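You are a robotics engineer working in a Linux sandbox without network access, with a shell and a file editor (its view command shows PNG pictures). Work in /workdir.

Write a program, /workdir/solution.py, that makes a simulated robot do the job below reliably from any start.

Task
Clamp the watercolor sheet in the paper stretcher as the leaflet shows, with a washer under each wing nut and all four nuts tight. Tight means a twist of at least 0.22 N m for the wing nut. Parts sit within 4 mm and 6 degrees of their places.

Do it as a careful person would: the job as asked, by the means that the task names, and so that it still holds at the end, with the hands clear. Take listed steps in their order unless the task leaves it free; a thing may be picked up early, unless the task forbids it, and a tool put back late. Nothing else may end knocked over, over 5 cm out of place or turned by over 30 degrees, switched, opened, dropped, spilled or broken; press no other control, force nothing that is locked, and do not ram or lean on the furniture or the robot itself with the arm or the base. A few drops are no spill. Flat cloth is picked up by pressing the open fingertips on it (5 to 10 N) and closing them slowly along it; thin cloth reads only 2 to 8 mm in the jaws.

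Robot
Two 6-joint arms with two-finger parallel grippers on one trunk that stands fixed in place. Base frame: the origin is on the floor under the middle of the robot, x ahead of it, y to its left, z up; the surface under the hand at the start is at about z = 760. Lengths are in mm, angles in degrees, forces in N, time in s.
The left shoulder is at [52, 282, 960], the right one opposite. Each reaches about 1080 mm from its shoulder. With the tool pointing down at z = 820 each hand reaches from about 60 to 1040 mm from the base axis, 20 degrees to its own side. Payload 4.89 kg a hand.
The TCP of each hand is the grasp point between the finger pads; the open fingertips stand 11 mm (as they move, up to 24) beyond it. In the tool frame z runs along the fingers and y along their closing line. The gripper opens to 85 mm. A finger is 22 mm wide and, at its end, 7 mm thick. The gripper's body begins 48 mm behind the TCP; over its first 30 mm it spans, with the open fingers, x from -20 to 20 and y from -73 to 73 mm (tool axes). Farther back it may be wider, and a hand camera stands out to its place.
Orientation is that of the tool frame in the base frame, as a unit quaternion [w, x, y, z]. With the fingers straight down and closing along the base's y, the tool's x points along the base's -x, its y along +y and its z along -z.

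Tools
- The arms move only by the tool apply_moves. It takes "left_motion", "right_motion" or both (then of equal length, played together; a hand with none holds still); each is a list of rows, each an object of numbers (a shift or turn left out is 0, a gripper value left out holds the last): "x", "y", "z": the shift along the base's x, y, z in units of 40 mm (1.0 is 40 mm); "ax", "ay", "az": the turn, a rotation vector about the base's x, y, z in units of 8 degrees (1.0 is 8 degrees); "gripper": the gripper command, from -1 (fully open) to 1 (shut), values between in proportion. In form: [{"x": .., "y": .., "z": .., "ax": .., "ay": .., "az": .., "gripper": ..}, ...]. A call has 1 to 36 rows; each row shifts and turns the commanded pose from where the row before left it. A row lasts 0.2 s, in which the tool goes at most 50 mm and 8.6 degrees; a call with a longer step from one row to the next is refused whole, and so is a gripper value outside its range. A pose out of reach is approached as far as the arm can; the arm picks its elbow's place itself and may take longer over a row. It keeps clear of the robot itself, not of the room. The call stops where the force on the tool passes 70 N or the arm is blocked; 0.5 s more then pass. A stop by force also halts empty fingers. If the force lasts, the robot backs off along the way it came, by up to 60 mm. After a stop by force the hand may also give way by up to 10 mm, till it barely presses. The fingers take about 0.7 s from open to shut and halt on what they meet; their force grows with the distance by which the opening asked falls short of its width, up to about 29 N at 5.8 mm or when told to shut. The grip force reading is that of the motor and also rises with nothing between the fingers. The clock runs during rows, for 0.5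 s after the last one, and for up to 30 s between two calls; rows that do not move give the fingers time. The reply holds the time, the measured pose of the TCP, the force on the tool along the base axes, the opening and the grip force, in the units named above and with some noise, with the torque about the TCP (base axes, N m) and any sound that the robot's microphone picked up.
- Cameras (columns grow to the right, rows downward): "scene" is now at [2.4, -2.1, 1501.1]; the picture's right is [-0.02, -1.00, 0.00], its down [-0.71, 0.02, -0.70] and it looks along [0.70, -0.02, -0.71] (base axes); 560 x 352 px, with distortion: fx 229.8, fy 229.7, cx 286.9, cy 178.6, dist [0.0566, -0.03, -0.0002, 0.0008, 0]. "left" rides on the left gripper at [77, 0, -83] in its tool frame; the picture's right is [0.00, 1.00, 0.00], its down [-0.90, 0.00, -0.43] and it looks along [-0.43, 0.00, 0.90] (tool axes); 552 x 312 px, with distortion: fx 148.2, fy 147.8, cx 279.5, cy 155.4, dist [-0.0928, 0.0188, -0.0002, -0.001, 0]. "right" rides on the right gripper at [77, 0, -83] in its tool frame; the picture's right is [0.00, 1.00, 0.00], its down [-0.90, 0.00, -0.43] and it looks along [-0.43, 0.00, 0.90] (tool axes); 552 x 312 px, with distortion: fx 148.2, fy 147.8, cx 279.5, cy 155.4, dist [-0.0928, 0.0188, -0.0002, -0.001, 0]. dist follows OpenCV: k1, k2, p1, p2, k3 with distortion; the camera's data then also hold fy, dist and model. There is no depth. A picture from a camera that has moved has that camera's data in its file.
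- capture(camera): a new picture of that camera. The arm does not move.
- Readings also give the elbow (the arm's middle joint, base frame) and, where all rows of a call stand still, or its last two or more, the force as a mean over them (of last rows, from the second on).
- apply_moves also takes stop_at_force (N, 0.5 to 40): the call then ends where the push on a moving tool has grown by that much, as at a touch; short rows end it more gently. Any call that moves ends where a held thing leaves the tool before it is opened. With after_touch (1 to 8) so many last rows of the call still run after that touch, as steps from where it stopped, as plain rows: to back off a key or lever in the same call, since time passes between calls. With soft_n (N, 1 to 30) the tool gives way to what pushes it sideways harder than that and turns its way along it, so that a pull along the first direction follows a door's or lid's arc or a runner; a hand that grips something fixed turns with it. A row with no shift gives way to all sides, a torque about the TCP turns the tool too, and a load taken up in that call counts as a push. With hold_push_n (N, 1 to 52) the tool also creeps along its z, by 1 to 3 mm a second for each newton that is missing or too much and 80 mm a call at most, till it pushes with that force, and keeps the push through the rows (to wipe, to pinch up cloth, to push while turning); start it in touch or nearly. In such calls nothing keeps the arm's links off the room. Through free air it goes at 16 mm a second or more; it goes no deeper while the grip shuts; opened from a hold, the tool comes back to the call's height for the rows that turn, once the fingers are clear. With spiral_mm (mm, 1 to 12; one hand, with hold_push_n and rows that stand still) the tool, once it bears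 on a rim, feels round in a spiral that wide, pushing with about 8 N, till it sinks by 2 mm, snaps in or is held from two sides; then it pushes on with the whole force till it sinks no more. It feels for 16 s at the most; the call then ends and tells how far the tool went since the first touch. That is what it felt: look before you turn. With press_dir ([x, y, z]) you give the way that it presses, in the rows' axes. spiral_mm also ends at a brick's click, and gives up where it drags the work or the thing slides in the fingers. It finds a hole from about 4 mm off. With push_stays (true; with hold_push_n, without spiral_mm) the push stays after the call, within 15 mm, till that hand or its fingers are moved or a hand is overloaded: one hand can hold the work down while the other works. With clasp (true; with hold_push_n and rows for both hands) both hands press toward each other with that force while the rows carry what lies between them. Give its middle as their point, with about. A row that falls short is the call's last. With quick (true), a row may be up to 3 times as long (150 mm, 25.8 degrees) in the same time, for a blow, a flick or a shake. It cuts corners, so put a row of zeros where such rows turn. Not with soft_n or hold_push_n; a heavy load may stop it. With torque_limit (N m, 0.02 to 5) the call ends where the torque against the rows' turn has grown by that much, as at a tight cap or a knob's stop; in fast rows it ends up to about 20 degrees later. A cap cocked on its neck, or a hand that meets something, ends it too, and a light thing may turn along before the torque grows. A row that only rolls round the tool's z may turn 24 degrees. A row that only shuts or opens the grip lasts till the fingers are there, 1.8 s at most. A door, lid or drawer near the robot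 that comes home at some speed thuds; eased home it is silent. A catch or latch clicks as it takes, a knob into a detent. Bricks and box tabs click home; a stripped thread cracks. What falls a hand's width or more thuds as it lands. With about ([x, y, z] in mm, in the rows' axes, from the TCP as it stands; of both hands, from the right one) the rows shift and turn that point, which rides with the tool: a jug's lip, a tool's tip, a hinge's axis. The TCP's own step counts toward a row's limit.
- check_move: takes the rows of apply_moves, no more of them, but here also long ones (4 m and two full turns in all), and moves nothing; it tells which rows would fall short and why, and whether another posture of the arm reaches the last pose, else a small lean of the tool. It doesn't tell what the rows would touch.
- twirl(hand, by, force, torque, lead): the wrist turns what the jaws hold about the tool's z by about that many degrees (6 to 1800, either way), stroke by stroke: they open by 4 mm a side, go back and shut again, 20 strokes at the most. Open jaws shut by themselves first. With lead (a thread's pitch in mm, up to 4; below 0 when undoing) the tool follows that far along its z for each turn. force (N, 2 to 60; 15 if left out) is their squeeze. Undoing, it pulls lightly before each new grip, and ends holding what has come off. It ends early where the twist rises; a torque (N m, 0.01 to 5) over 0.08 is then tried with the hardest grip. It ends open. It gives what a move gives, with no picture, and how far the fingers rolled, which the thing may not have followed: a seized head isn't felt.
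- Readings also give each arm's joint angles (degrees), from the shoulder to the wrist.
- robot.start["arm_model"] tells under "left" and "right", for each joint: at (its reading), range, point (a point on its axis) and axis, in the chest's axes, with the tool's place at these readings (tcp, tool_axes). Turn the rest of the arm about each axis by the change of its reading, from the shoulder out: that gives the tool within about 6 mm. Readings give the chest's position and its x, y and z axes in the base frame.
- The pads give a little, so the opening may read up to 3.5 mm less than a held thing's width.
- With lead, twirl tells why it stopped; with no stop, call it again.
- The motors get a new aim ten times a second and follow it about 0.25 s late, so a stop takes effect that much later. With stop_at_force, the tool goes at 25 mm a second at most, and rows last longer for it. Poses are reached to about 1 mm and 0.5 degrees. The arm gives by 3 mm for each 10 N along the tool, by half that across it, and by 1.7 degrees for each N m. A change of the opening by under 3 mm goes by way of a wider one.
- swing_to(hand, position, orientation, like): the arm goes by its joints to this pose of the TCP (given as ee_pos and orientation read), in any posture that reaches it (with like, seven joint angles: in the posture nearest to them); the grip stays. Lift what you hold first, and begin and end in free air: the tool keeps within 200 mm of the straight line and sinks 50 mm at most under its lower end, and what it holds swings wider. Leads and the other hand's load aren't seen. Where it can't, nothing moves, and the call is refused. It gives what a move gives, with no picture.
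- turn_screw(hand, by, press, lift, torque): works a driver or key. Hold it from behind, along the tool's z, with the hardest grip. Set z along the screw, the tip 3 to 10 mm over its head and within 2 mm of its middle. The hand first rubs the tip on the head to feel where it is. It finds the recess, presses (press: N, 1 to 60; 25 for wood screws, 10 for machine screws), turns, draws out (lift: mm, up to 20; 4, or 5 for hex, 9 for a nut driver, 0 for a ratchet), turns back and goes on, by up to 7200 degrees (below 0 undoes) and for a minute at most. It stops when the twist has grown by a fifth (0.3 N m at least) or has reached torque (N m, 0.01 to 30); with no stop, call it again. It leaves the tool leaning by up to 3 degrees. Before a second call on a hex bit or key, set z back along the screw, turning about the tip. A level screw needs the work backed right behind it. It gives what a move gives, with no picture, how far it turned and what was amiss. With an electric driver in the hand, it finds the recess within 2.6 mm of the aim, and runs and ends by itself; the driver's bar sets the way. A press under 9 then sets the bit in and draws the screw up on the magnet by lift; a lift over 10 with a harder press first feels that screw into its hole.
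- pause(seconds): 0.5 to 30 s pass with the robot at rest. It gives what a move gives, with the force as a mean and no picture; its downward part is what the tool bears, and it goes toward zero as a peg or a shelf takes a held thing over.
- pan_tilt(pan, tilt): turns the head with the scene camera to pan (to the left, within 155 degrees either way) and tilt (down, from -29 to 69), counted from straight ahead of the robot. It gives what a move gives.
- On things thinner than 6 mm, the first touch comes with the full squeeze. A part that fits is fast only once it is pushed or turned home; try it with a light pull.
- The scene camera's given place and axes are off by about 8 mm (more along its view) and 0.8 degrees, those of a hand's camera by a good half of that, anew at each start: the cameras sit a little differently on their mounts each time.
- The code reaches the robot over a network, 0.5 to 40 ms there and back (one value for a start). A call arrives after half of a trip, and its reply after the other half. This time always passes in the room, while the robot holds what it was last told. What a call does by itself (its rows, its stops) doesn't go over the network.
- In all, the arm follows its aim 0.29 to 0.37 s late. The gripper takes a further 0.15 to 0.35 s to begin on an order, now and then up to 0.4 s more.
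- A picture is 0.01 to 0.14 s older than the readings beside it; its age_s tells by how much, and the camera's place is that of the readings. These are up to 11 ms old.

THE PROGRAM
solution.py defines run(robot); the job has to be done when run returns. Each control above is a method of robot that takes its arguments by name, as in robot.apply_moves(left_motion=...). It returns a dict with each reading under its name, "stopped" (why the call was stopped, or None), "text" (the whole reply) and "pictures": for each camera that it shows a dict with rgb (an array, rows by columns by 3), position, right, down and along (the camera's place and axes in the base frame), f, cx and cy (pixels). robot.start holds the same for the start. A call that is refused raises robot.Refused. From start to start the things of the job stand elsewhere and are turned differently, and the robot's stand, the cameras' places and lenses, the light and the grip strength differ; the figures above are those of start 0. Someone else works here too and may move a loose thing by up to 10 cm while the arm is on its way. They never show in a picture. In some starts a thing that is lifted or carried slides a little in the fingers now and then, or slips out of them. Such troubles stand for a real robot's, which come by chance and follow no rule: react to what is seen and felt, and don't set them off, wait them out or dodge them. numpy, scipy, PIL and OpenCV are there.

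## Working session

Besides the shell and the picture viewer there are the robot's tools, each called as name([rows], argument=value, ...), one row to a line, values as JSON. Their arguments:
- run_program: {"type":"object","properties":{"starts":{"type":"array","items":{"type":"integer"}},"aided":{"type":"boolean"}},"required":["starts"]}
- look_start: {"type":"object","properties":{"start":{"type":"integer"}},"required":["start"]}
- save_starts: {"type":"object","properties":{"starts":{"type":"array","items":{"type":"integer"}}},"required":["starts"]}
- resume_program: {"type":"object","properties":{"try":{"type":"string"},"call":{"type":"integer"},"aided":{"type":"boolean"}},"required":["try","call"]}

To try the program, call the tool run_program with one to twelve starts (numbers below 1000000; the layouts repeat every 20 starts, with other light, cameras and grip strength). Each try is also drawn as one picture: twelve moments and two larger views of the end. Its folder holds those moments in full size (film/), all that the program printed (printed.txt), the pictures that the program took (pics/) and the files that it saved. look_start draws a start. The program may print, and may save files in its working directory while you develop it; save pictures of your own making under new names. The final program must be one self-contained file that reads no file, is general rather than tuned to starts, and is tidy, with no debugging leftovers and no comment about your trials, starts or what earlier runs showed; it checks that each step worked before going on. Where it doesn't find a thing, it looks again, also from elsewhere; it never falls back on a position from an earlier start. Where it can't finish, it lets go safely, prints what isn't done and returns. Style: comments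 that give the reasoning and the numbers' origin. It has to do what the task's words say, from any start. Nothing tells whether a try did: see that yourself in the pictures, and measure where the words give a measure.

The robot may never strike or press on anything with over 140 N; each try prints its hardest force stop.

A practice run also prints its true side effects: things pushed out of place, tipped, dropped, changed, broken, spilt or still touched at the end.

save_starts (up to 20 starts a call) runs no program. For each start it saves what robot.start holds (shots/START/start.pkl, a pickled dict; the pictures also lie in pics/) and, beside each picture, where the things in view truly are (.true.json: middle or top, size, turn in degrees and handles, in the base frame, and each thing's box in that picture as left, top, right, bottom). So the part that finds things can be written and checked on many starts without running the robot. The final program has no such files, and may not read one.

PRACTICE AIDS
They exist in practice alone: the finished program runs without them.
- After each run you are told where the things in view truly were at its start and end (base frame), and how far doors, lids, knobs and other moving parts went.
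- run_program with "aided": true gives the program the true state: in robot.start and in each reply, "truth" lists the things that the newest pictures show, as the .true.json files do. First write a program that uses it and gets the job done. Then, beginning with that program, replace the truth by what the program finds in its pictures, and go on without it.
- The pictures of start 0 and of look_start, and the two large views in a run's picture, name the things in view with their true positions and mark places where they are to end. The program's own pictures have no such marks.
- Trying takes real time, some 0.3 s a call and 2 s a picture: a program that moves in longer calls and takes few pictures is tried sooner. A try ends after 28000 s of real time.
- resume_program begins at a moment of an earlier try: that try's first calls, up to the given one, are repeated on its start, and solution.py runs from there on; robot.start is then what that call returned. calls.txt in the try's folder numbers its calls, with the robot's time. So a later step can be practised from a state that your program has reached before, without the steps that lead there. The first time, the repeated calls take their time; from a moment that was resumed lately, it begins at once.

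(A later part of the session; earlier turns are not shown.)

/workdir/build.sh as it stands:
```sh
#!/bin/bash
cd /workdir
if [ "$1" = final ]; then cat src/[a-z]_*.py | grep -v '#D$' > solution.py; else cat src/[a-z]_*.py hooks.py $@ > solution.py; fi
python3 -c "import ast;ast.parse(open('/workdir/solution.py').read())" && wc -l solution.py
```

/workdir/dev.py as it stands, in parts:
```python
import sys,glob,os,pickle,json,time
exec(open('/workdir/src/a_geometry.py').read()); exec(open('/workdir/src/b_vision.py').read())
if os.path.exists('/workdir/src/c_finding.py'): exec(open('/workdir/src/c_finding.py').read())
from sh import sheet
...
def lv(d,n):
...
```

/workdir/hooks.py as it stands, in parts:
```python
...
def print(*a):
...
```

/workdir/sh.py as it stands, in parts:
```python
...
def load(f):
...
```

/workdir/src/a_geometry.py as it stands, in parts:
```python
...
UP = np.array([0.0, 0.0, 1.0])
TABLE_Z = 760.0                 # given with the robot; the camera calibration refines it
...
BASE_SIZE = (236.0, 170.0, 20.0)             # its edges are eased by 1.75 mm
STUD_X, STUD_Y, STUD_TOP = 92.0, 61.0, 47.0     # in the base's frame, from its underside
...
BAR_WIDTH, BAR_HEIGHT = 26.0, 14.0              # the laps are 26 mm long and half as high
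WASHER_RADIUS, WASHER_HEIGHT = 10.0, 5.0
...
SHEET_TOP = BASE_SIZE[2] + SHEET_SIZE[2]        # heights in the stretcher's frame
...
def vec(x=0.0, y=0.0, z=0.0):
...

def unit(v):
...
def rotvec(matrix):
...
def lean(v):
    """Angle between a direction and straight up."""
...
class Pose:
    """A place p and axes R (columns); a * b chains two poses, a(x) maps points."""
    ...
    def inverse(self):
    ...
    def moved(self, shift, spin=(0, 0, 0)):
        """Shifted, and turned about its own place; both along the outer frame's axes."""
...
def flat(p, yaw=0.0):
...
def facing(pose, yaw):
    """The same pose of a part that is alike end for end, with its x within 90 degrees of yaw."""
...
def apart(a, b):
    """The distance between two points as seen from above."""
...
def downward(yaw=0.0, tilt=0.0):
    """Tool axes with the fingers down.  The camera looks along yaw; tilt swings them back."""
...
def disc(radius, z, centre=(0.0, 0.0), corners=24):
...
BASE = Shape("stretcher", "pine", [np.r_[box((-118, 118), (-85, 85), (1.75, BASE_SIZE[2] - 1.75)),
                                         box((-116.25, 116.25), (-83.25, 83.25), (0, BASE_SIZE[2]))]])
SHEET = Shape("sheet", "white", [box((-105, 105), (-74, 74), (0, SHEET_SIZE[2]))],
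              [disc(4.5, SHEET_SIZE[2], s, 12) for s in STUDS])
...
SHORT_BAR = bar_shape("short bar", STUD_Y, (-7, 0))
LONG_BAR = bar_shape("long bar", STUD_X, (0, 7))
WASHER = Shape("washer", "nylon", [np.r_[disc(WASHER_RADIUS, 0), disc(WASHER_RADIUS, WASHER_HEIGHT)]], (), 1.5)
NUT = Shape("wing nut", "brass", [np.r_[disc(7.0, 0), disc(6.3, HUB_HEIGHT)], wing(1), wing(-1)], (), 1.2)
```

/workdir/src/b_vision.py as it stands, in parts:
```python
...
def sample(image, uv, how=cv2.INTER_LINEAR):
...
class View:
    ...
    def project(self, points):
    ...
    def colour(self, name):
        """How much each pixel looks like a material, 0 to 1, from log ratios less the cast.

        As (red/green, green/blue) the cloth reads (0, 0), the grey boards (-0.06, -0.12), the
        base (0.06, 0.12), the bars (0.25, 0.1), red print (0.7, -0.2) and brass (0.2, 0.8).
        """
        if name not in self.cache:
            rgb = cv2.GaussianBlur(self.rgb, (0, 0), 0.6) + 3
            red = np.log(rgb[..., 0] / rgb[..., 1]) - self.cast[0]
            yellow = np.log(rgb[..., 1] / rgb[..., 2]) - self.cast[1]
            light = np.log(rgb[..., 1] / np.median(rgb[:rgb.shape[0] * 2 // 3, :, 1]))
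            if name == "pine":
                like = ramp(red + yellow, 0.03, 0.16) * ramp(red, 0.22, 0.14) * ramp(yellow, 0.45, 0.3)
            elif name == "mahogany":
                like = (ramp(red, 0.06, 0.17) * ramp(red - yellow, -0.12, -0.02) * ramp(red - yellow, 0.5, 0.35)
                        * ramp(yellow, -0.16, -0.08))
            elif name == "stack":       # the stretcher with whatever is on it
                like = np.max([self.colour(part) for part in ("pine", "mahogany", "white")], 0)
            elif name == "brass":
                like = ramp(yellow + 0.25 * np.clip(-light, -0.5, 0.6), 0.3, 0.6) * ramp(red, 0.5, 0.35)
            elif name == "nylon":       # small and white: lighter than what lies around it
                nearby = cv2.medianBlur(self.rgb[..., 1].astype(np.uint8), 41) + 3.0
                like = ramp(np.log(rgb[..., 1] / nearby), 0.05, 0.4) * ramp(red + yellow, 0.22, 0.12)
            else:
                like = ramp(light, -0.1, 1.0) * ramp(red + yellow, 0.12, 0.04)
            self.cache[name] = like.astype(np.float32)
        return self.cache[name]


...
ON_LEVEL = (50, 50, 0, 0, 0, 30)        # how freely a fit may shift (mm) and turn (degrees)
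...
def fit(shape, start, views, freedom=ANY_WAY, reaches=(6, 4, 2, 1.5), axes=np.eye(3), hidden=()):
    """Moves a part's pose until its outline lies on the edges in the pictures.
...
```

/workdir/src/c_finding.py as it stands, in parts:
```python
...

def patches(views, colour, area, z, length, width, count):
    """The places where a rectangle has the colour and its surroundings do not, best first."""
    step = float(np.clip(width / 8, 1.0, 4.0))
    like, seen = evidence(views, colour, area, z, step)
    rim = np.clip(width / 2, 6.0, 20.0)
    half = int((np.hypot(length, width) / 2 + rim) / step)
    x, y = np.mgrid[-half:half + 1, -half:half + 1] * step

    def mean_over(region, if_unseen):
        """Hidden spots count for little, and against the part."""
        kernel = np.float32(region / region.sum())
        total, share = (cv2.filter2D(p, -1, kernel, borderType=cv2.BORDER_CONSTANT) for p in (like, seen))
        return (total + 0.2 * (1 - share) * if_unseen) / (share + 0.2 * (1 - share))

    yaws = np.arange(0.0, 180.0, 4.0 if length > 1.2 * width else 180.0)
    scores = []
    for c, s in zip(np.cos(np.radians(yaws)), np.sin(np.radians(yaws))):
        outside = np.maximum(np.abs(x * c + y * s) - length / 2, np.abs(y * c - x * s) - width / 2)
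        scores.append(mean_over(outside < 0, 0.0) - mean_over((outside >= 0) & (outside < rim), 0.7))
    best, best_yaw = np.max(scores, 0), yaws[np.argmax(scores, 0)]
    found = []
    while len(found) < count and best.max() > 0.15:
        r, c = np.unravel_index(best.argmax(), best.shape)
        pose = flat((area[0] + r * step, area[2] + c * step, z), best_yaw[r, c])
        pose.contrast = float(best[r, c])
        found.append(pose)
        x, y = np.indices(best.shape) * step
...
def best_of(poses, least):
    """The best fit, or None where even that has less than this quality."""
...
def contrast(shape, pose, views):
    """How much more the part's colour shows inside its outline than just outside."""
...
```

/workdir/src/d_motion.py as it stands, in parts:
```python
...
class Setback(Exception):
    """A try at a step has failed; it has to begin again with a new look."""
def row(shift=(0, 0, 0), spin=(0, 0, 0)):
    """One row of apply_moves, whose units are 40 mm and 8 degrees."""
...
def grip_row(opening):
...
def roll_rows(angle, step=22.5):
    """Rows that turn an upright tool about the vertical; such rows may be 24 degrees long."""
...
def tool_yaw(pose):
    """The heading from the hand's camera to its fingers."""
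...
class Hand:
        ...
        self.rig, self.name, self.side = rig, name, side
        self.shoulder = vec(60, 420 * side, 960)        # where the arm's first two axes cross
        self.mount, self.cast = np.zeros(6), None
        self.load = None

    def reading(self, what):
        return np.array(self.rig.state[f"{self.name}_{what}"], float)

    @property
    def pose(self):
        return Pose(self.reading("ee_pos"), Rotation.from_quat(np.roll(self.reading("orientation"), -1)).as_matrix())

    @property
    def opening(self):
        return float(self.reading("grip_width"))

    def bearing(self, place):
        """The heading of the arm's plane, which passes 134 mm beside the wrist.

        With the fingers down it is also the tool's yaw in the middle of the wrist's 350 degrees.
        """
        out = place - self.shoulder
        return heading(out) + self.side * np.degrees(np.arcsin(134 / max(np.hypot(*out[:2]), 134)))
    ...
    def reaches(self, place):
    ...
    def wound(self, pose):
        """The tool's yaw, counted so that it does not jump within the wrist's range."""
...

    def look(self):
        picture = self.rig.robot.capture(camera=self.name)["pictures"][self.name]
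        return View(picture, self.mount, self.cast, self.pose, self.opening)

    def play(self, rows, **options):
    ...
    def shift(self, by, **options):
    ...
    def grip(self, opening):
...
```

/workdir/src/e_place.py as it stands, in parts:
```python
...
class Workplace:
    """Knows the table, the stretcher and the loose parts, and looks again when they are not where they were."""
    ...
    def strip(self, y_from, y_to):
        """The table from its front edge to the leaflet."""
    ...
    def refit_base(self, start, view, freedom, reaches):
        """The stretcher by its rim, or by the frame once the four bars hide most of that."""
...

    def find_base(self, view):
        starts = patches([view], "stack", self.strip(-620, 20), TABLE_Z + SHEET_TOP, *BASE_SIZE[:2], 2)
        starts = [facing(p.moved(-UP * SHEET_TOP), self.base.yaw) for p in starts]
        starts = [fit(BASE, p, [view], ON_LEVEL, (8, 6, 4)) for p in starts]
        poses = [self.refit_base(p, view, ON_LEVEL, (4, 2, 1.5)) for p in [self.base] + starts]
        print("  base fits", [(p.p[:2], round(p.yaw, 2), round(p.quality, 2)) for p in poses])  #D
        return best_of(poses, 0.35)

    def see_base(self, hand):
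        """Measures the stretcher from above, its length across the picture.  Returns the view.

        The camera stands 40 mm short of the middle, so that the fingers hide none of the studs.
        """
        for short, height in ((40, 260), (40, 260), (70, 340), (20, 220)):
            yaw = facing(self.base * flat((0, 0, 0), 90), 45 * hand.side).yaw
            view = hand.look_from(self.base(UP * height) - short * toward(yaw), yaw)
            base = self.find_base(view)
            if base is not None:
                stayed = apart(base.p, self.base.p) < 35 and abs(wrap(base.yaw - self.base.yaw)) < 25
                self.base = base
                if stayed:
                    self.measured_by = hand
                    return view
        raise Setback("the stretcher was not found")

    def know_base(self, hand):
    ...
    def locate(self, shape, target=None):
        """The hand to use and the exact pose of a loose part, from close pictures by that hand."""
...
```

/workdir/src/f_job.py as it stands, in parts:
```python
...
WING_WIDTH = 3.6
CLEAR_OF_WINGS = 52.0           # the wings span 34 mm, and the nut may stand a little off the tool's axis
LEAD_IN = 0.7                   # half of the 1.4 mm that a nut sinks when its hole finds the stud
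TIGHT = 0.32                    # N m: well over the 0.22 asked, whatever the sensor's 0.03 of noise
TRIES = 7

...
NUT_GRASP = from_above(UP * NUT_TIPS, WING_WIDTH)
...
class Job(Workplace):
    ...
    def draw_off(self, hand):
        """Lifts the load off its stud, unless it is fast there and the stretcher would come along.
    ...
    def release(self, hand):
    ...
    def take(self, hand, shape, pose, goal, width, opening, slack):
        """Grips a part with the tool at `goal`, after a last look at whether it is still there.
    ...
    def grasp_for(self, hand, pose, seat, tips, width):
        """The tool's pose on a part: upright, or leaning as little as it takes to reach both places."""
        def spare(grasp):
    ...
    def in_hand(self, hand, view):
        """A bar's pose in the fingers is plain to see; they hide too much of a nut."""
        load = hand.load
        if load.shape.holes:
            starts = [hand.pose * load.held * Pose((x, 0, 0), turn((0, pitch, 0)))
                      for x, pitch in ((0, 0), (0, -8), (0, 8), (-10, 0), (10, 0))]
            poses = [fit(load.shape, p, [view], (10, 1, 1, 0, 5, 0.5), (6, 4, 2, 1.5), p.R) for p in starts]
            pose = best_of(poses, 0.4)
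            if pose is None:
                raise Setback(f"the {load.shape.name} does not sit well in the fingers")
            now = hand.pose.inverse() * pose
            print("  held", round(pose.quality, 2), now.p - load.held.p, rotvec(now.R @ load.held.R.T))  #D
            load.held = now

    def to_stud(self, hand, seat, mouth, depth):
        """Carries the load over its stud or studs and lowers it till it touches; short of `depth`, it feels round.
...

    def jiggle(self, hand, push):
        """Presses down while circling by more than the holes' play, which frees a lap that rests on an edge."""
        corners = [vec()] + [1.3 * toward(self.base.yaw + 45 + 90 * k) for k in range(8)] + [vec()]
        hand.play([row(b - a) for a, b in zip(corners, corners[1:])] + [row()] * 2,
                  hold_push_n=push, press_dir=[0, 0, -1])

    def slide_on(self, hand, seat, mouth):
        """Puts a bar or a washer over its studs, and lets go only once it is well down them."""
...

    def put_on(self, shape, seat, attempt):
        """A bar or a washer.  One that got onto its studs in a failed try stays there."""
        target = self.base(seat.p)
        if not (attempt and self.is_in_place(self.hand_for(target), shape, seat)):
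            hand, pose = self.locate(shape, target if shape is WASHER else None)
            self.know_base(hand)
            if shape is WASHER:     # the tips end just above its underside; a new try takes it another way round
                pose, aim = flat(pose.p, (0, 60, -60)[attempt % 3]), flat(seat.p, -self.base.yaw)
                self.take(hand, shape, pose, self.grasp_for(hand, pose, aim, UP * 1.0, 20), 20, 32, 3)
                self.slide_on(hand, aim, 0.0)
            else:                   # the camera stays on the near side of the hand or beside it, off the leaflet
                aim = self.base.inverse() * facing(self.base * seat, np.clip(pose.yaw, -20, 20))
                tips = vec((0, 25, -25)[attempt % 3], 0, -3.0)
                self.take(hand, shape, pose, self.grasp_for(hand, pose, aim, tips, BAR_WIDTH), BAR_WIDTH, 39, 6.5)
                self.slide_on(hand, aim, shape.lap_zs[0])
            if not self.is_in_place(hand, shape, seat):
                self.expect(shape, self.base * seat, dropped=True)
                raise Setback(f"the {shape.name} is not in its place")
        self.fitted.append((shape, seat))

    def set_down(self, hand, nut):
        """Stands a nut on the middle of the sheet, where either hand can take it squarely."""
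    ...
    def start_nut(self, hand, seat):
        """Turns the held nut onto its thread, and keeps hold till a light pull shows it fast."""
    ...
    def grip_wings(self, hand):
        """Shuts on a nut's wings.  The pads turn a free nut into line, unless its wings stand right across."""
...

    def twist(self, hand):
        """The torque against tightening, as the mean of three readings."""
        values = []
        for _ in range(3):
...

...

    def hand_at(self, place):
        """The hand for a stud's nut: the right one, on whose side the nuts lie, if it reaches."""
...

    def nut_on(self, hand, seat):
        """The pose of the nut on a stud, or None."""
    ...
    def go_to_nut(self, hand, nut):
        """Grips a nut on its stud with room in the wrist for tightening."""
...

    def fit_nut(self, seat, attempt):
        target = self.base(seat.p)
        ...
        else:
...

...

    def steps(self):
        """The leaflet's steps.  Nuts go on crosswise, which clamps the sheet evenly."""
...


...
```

```bash
cd /workdir; cp -r src src_old3; python3 - <<'EOF'
import re
def sub(f,a,b):
    s=open(f).read(); assert s.count(a)==1,(f,a,s.count(a)); open(f,'w').write(s.replace(a,b))
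sub('src/b_vision.py','''            elif name == "stack":       # the stretcher with whatever is on it
                like = np.max([self.colour(part) for part in ("pine", "mahogany", "white")], 0)
''','''            elif name == "wood":
                like = np.maximum(self.colour("pine"), self.colour("mahogany"))
''')
sub('src/c_finding.py','''def patches(views, colour, area, z, length, width, count):
    """The places where a rectangle has the colour and its surroundings do not, best first."""''','''def patches(views, colour, area, z, length, width, count, border=np.inf):
    """The places where a rectangle (or a border along its inside) has the colour and its surroundings do not."""''')
sub('src/c_finding.py','''        scores.append(mean_over(outside < 0, 0.0) - mean_over((outside >= 0) & (outside < rim), 0.7))''',
'''        inside = (outside < 0) & (outside > -border)
        scores.append(mean_over(inside, 0.0) - mean_over(~inside & (outside < rim), 0.7))''')
sub('src/e_place.py','''        starts = patches([view], "stack", self.strip(-620, 20), TABLE_Z + SHEET_TOP, *BASE_SIZE[:2], 2)
        starts = [facing(p.moved(-UP * SHEET_TOP), self.base.yaw) for p in starts]
        starts = [fit(BASE, p, [view], ON_LEVEL, (8, 6, 4)) for p in starts]
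        poses = [self.refit_base(p, view, ON_LEVEL, (4, 2, 1.5)) for p in [self.base] + starts]
''','''        """Where it was, or else wherever wood shows: all over it, beside the sheet, or with the bars."""
        poses = [self.refit_base(self.base, view, ON_LEVEL, (6, 4, 2, 1.5))]
        for border in (np.inf, 12, 38) if poses[0].quality < 0.6 else ():
            for start in patches([view], "wood", self.strip(-620, 20), TABLE_Z + SHEET_TOP, *BASE_SIZE[:2], 2, border):
                start = facing(start.moved(-UP * SHEET_TOP), self.base.yaw)
                poses.append(self.refit_base(start, view, ON_LEVEL, (8, 6, 4, 2, 1.5)))
''')
EOF
cat > t25.py <<'EOF'
exec(open('dev.py').read()); exec(open('src/d_motion.py').read()); exec(open('src/e_place.py').read())
import re,types
class H: load=None
for r in ('60','69','70','74'):
    L=open('runs/016_start%s/log.txt'%r).read().split('\n'); fitted=[]; stage=0; cnt=0
    steps=[(SHEET,Pose(UP*20))]+[(SHORT_BAR, flat((s * STUD_X, 0, SHEET_TOP + 7), 90)) for s in(1,-1)]+[(LONG_BAR, flat((0, s * STUD_Y, SHEET_TOP + 7))) for s in (1,-1)]
    sh=re.search(r"'sheet': \[array\(\[\s*([-\d.]+),\s*([-\d.]+)",'\n'.join(L)); origin=vec(float(sh[1])-36,float(sh[2]),760); last=-1
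    for i,l in enumerate(L):
        if l.startswith('=='): stage+=1
        if l.startswith('  base fits') and 'look' in L[i-1] and stage>0:
            n=int(L[i-1].split()[0][1:])
            m=re.findall(r'array\(\[\s*([-\d.]+)\s*,\s*([-\d.]+)\s*\]\), (?:np.float64\()?([-\d.]+)\)?, ([\d.]+)',l); b=max(m,key=lambda a:float(a[3]))
            if stage==last and float(b[3])>.35 or stage>7 and float(b[3])>.35: continue
            if float(b[3])<.35:
                cnt+=1
                if cnt>3: continue
            last=stage
            v=lv('016_start'+r,n); w=Workplace.__new__(Workplace); w.left=w.right=H; w.origin=origin; w.fitted=steps[:max(0,stage-1)]
            w.base=flat((float(b[0])+70,float(b[1])-60,760),float(b[2])+25); t=time.time()
            pr=print; print=lambda *a:None; p=w.find_base(v); print=pr
            print(r,n,stage,b,'->',p and (p.p[:2],round(p.yaw,1),round(p.quality,2)),round(time.time()-t,1))
EOF
python3 t25.py
```

```text
60 22 1 ('710.76', '86.54', '79.91', '0.83') -> (array([710.76,  86.54]), 79.9, 0.83) 2.1
60 70 2 ('711.61', '85.64', '79.86', '0.79') -> (array([711.5 ,  85.69]), 79.9, 0.78) 2.2
60 94 3 ('711.36', '86.09', '79.91', '0.81') -> (array([711.25,  86.18]), 80.0, 0.78) 2.3
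60 124 4 ('711.08', '85.82', '79.91', '0.85') -> (array([711.01,  85.84]), 79.9, 0.55) 2.2
60 184 5 ('709.94', '86.49', '80.17', '0.6') -> (array([709.77,  86.65]), 80.3, 0.52) 1.5
60 205 6 ('708.6', '86.29', '80.06', '0.88') -> (array([708.6,  86.3]), 80.1, 0.88) 2.6
60 253 7 ('708.65', '86.09', '80.1', '0.78') -> (array([708.65,  86.09]), 80.1, 0.78) 2.0
60 686 12 ('723.79', '26.87', '0.14', '0.11') -> (array([706.71, 104.36]), 56.7, 0.68) 2.1
60 688 12 ('709.06', '87.67', '79.72', '0.11') -> (array([706.91, 104.78]), 56.7, 0.7) 2.2
60 690 12 ('723.94', '39.32', '1.05', '0.18') -> (array([706.63, 104.73]), 56.7, 0.79) 2.1
69 22 1 ('631.37', '-24.29', '91.36', '0.78') -> (array([631.37, -24.29]), 91.4, 0.78) 2.3
69 75 2 ('632.1', '-25.11', '91.14', '0.68') -> (array([632.06, -25.09]), 91.2, 0.69) 2.1
69 102 3 ('631.92', '-24.93', '91.24', '0.72') -> (array([631.84, -25.08]), 91.3, 0.69) 2.1
69 131 4 ('633.19', '-24.66', '91.32', '0.75') -> (array([643.01, -73.31]), -178.8, 0.4) 2.1
69 184 5 ('633.78', '-24.36', '91.49', '0.63') -> (array([633.8 , -24.21]), 91.5, 0.66) 2.1
69 193 6 ('633.54', '-26.36', '91.31', '0.89') -> (array([633.54, -26.35]), 91.3, 0.89) 2.7
69 232 7 ('634.46', '-24.79', '91.33', '0.83') -> (array([634.46, -24.79]), 91.3, 0.83) 2.9
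69 756 12 ('591.17', '17.92', '54.71', '0.1') -> (array([584.69,  32.88]), 40.4, 0.66) 2.6
69 758 12 ('590.31', '18.64', '54.1', '0.11') -> (array([584.3 ,  33.11]), 40.4, 0.68) 2.9
69 760 12 ('587.72', '21.83', '52.61', '0.21') -> (array([584.04,  32.63]), 40.5, 0.76) 2.0
70 22 1 ('612.21', '61.05', '1.46', '0.83') -> (array([612.21,  61.05]), 1.4, 0.83) 2.0
70 76 2 ('612.59', '61.32', '1.44', '0.8') -> (array([612.61,  61.26]), 1.5, 0.82) 1.9
70 102 3 ('612.49', '61.4', '1.24', '0.8') -> (array([612.43,  61.36]), 1.2, 0.79) 2.1
70 133 4 ('612.36', '61.1', '1.2', '0.88') -> (array([612.34,  61.11]), 1.2, 0.71) 2.1
70 166 5 ('612.52', '60.53', '1.58', '0.79') -> (array([612.53,  60.24]), 1.6, 0.72) 2.1
70 281 6 ('613.29', '62.4', '1.33', '0.93') -> (array([613.29,  62.4 ]), 1.3, 0.93) 2.7
70 329 7 ('613.12', '62.8', '1.34', '0.78') -> (array([613.12,  62.79]), 1.3, 0.78) 2.8
70 549 10 ('641.61', '90.16', '-34.35', '0.34') -> (array([593.34, 123.07]), -34.3, 0.78) 3.0
74 22 1 ('750.75', '80.09', '90.32', '0.8') -> (array([750.75,  80.09]), 90.3, 0.79) 2.0
74 72 2 ('750.54', '79.15', '90.48', '0.74') -> (array([750.5,  79.3]), 90.5, 0.76) 2.1
74 101 3 ('750.95', '79.56', '90.64', '0.7') -> (array([750.92,  79.41]), 90.6, 0.73) 2.2
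74 119 4 ('750.95', '80.7', '90.72', '0.8') -> (array([750.94,  80.  ]), 90.6, 0.76) 2.1
74 172 5 ('750.01', '76.25', '91.71', '0.53') -> (array([749.68,  78.54]), 91.6, 0.58) 2.3
74 181 6 ('748.99', '76.92', '91.28', '0.68') -> (array([749.01,  76.92]), 91.3, 0.67) 2.9
74 228 7 ('749.62', '77.18', '91.35', '0.72') -> (array([749.62,  77.18]), 91.3, 0.72) 3.0
74 775 12 ('724.99', '167.33', '-1.75', '0.19') -> (array([711.71, 108.99]), 61.1, 0.78) 3.0
74 777 12 ('727.07', '167.19', '-1.77', '0.16') -> (array([711.47, 108.95]), 61.1, 0.76) 2.9
74 779 12 ('732.58', '174.14', '0.01', '0.15') -> (array([711.3 , 108.86]), 61.1, 0.74) 3.0
```

```bash
cd /workdir; python3 - <<'EOF'
def sub(f,a,b):
    s=open(f).read(); assert s.count(a)==1,(f,a,s.count(a)); open(f,'w').write(s.replace(a,b))
s=open('src/e_place.py').read()
a=s.index('    def find_base'); b=s.index('    def see_base')
s=s[:a]+'''    def find_base(self, view):
        """Where it was, or else wherever wood shows: all over it, beside the sheet, or with the bars."""
        def refined(start):
            return self.refit_base(self.refit_base(start, view, ON_LEVEL, (8, 6, 4)), view, ON_LEVEL, (4, 2, 1.5))

        poses = [self.refit_base(self.base, view, ON_LEVEL, (4, 2, 1.5)), refined(self.base)]
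        if best_of(poses, 0.65) is None:
            for border in (np.inf, 12, 38):
                starts = patches([view], "wood", self.strip(-620, 20), TABLE_Z + SHEET_TOP, *BASE_SIZE[:2], 2, border)
                poses += [refined(facing(p.moved(-UP * SHEET_TOP), self.base.yaw)) for p in starts]
        print("  base fits", [(p.p[:2], round(p.yaw, 2), round(p.quality, 2)) for p in sorted(poses, key=lambda p: -p.quality)[:2]])  #D
        return best_of(poses, 0.45)

'''+s[b:]
open('src/e_place.py','w').write(s)

f='src/f_job.py'
sub(f,'''TIGHT = 0.32                    # N m: well over the 0.22 asked, whatever the sensor's 0.03 of noise
''','''SNUG = 0.16                     # N m: over the 0.08 that a free nut takes
TIGHT = 0.31                    # N m: over the 0.22 asked by three times the sensor's noise
''')
s=open(f).read()
a=s.index('    def jiggle'); b=s.index('    def put_on')
s=s[:a]+'''    def slide_on(self, hand, seat, mouth, nudges):
        """Puts a bar or a washer over its studs, and lets go only once it is well down them.

        Before each push downward it is eased up and moved by the next of `nudges` (stretcher's axes).
        """
        for _ in range(3):
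            tips = self.to_stud(hand, seat, mouth, 3.0)
            seated = tips - (STUD_TOP - mouth - seat.p[2])
            for nudge in nudges if tips - hand.pose.p[2] > 3 else ():
                hand.shift(self.base.R @ nudge + UP * min(1.5, tips - 3.5 - hand.pose.p[2]), step=1.2)
                hand.shift(UP * (seated - 1 - hand.pose.p[2]), step=3, stop_at_force=4)
                print("SEATED", round(hand.pose.p[2] - seated, 2), hand.reading("force"))  #D
                if hand.pose.p[2] < seated + 2:
                    break
            # A bar that rests on a shoulder is 3.5 mm too high or more; a washer drops the last bit.
            if hand.pose.p[2] < seated + (7 if hand.load.shape is WASHER else 2.8) or not self.draw_off(hand):
                return self.release(hand)
        raise Setback(f"the {hand.load.shape.name} does not go down its stud")

    def is_in_place(self, hand, shape, seat):
        """Whether a look from above shows a part on this seat: its outline, and its colour over what lay there."""
        view = self.see_base(hand)
        pose = fit(shape, self.base * seat, [view], (2, 2, 0, 0, 0, 1), (3, 2, 1.5))
        if shape is WASHER:
            covers = sample(view.colour("mahogany"), view.project(pose(disc(7.5, WASHER_HEIGHT)))[None]).mean() < 0.15
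        else:
            covers = contrast(shape, pose, [view]) > 0.2
        print("CHECK", shape.name, round(pose.quality, 2), (self.base * seat).inverse()(pose.p), covers)  #D
        return covers and pose.quality > 0.35 and apart(pose.p, self.base(seat.p)) < 3

'''+s[b:]
a=s.index('            if shape is WASHER:     # the tips end'); b=s.index('            if not self.is_in_place(hand, shape, seat):\n                self.expect')
s=s[:a]+'''            if shape is WASHER:     # the tips reach just past its underside; a new try takes it another way round
                pose, aim = flat(pose.p, (0, 60, -60)[attempt % 3]), flat(seat.p, -self.base.yaw)
                self.take(hand, shape, pose, self.grasp_for(hand, pose, aim, -UP * 1.0, 20), 20, 32, 4.5)
                self.slide_on(hand, aim, 0.0, [vec(), vec(1, 1), vec(-2, -2)])
            else:                   # the camera stays on the near side of the hand or beside it, off the leaflet
                aim = self.base.inverse() * facing(self.base * seat, np.clip(pose.yaw, -20, 20))
                tips = vec((0, -18, 8)[attempt % 3], 0, -3.0)       # its near end has to stay in the picture
                self.take(hand, shape, pose, self.grasp_for(hand, pose, aim, tips, BAR_WIDTH), BAR_WIDTH, 39, 6.5)
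                # The laps only pass each other with every bar outward in the play of its holes.
                out, along = unit(seat.p * (1, 1, 0)), seat.R[:, 0]
                self.slide_on(hand, aim, shape.lap_zs[0], [2 * out, out + 1.5 * along, out - 3 * along, 3 * along - out])
'''+s[b:]
a=s.index('    def twist'); b=s.index('    def hand_at')
s=s[:a]+'''    def wind_back(self, hand):
        """Lets go, turns back by half a turn, where the wings stand as before, and grips them again."""
        upright = rotvec(downward(tool_yaw(hand.pose)) @ hand.pose.R.T)
        hand.play([grip_row(CLEAR_OF_WINGS), row(spin=upright)] + roll_rows(180))
        self.grip_wings(hand)

    def pull_tight(self, hand):
        """Turns the held nut on in small steps till it is tight.  False if it runs free instead.

        On its washer the twist grows by 0.01 N m a degree, and at 0.5 N m the whole stretcher turns.
        """
        twists = [0.0]
        while len(twists) < 7 or (max(twists[-3:]) > 0.1 and len(twists) < 25):
            if hand.roll_left < 0:
                self.wind_back(hand)
            hand.play(roll_rows(-3, 1.5))
            twists.append(hand.reading("ft_torque")[2])
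            if hand.opening > 2 and (min(twists[-2:]) > TIGHT or twists[-1] > TIGHT + 0.1):
                print("TWIST", np.array(twists), hand.opening, hand.pose.p)  #D
                return True
        print("TWIST free", np.array(twists), hand.opening, hand.pose.p)  #D
        return False

    def tighten(self, hand):
        """Runs the held nut down its thread in half turns, which end up to 20 degrees after it is snug."""
        for _ in range(20):
            if hand.roll_left < 45:
                self.wind_back(hand)
            if hand.play(roll_rows(-hand.roll_left, 15), hold_push_n=4, torque_limit=SNUG) and self.pull_tight(hand):
                return
        raise Setback("the wing nut does not get tight")

'''+s[b:]
a=s.index('    def fit_nut'); b=s.index('    def steps')
s=s[:a]+'''    def retighten(self, hand, nut):
        self.go_to_nut(hand, nut)
        if not self.pull_tight(hand):
            self.tighten(hand)

    def fit_nut(self, seat, attempt):
        """One that got onto its thread in a failed try is only tightened."""
        target = self.base(seat.p)
        nut = self.nut_on(self.hand_at(target), seat) if attempt else None
        if nut is not None:
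            hand = self.hand_at(target)
            self.retighten(hand, nut)
        else:
            for _ in range(4):
                hand, nut = self.locate(NUT, target)
                if lean(nut.R[:, 2]) <= 12 and hand.reaches(target):
                    break
                self.set_down(hand, nut)
            else:
                raise Setback("the wing nut cannot be taken squarely")
            self.know_base(hand)
            nut = facing(nut, 0)
            self.take(hand, NUT, nut, nut * NUT_GRASP, WING_WIDTH, 18, 3.5)
            self.start_nut(hand, seat)
            self.tighten(hand)
        nut = hand.pose * NUT_GRASP.inverse()
        hand.grip(30)
        self.see_base(hand)
        print("NUT", self.base.inverse()(nut.p) - seat.p)  #D
        self.fitted.append((NUT, flat(seat.p, nut.yaw - self.base.yaw)))

    def check_nut(self, seat, attempt):
        """Tightening one nut may ease its neighbours, so each is tried once more."""
        hand = self.hand_at(self.base(seat.p))
        self.know_base(hand)
        nut = self.nut_on(hand, seat) if attempt else self.base * seat
        if nut is None:
            raise Setback("the wing nut is not seen on its stud")
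        self.retighten(hand, nut)
        hand.grip(30)

'''+s[b:]
s=s.replace('''            pose = best_of(poses, 0.4)
            if pose is None:
                raise Setback(f"the {load.shape.name} does not sit well''','''            pose = max(poses, key=lambda p: p.quality + 0.2 * p.holes + 0.03 * (p is poses[0]))
            if pose.quality < 0.4:
                raise Setback(f"the {load.shape.name} does not sit well''')
open(f,'w').write(s)
sub('src/d_motion.py','''    def look(self):
''','''    @property
    def roll_left(self):
        """How far the upright tool may still turn clockwise, with 25 degrees to spare."""
        return self.wound(self.pose) - self.bearing(self.pose.p) + 150

    def look(self):
''')
EOF
./build.sh; grep -n "def hand_for" -A8 src/e_place.py
```

```text
1580 solution.py
85:    def hand_for(self, place, target=None):
86-        """The hand on a part's side; on the stretcher, the other if only that can take it to its target."""
87-        y = place[1] - self.origin[1]
88-        hand, other = (self.left, self.right) if y > -160 else (self.right, self.left)
89-        if -480 < y < -120 and target is not None and not (hand.reaches(place) and hand.reaches(target)):
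90-            hand = other if other.reaches(place) and other.reaches(target) else hand
91-        return self.use(hand)
92-
93-    def cover(self, base):
```

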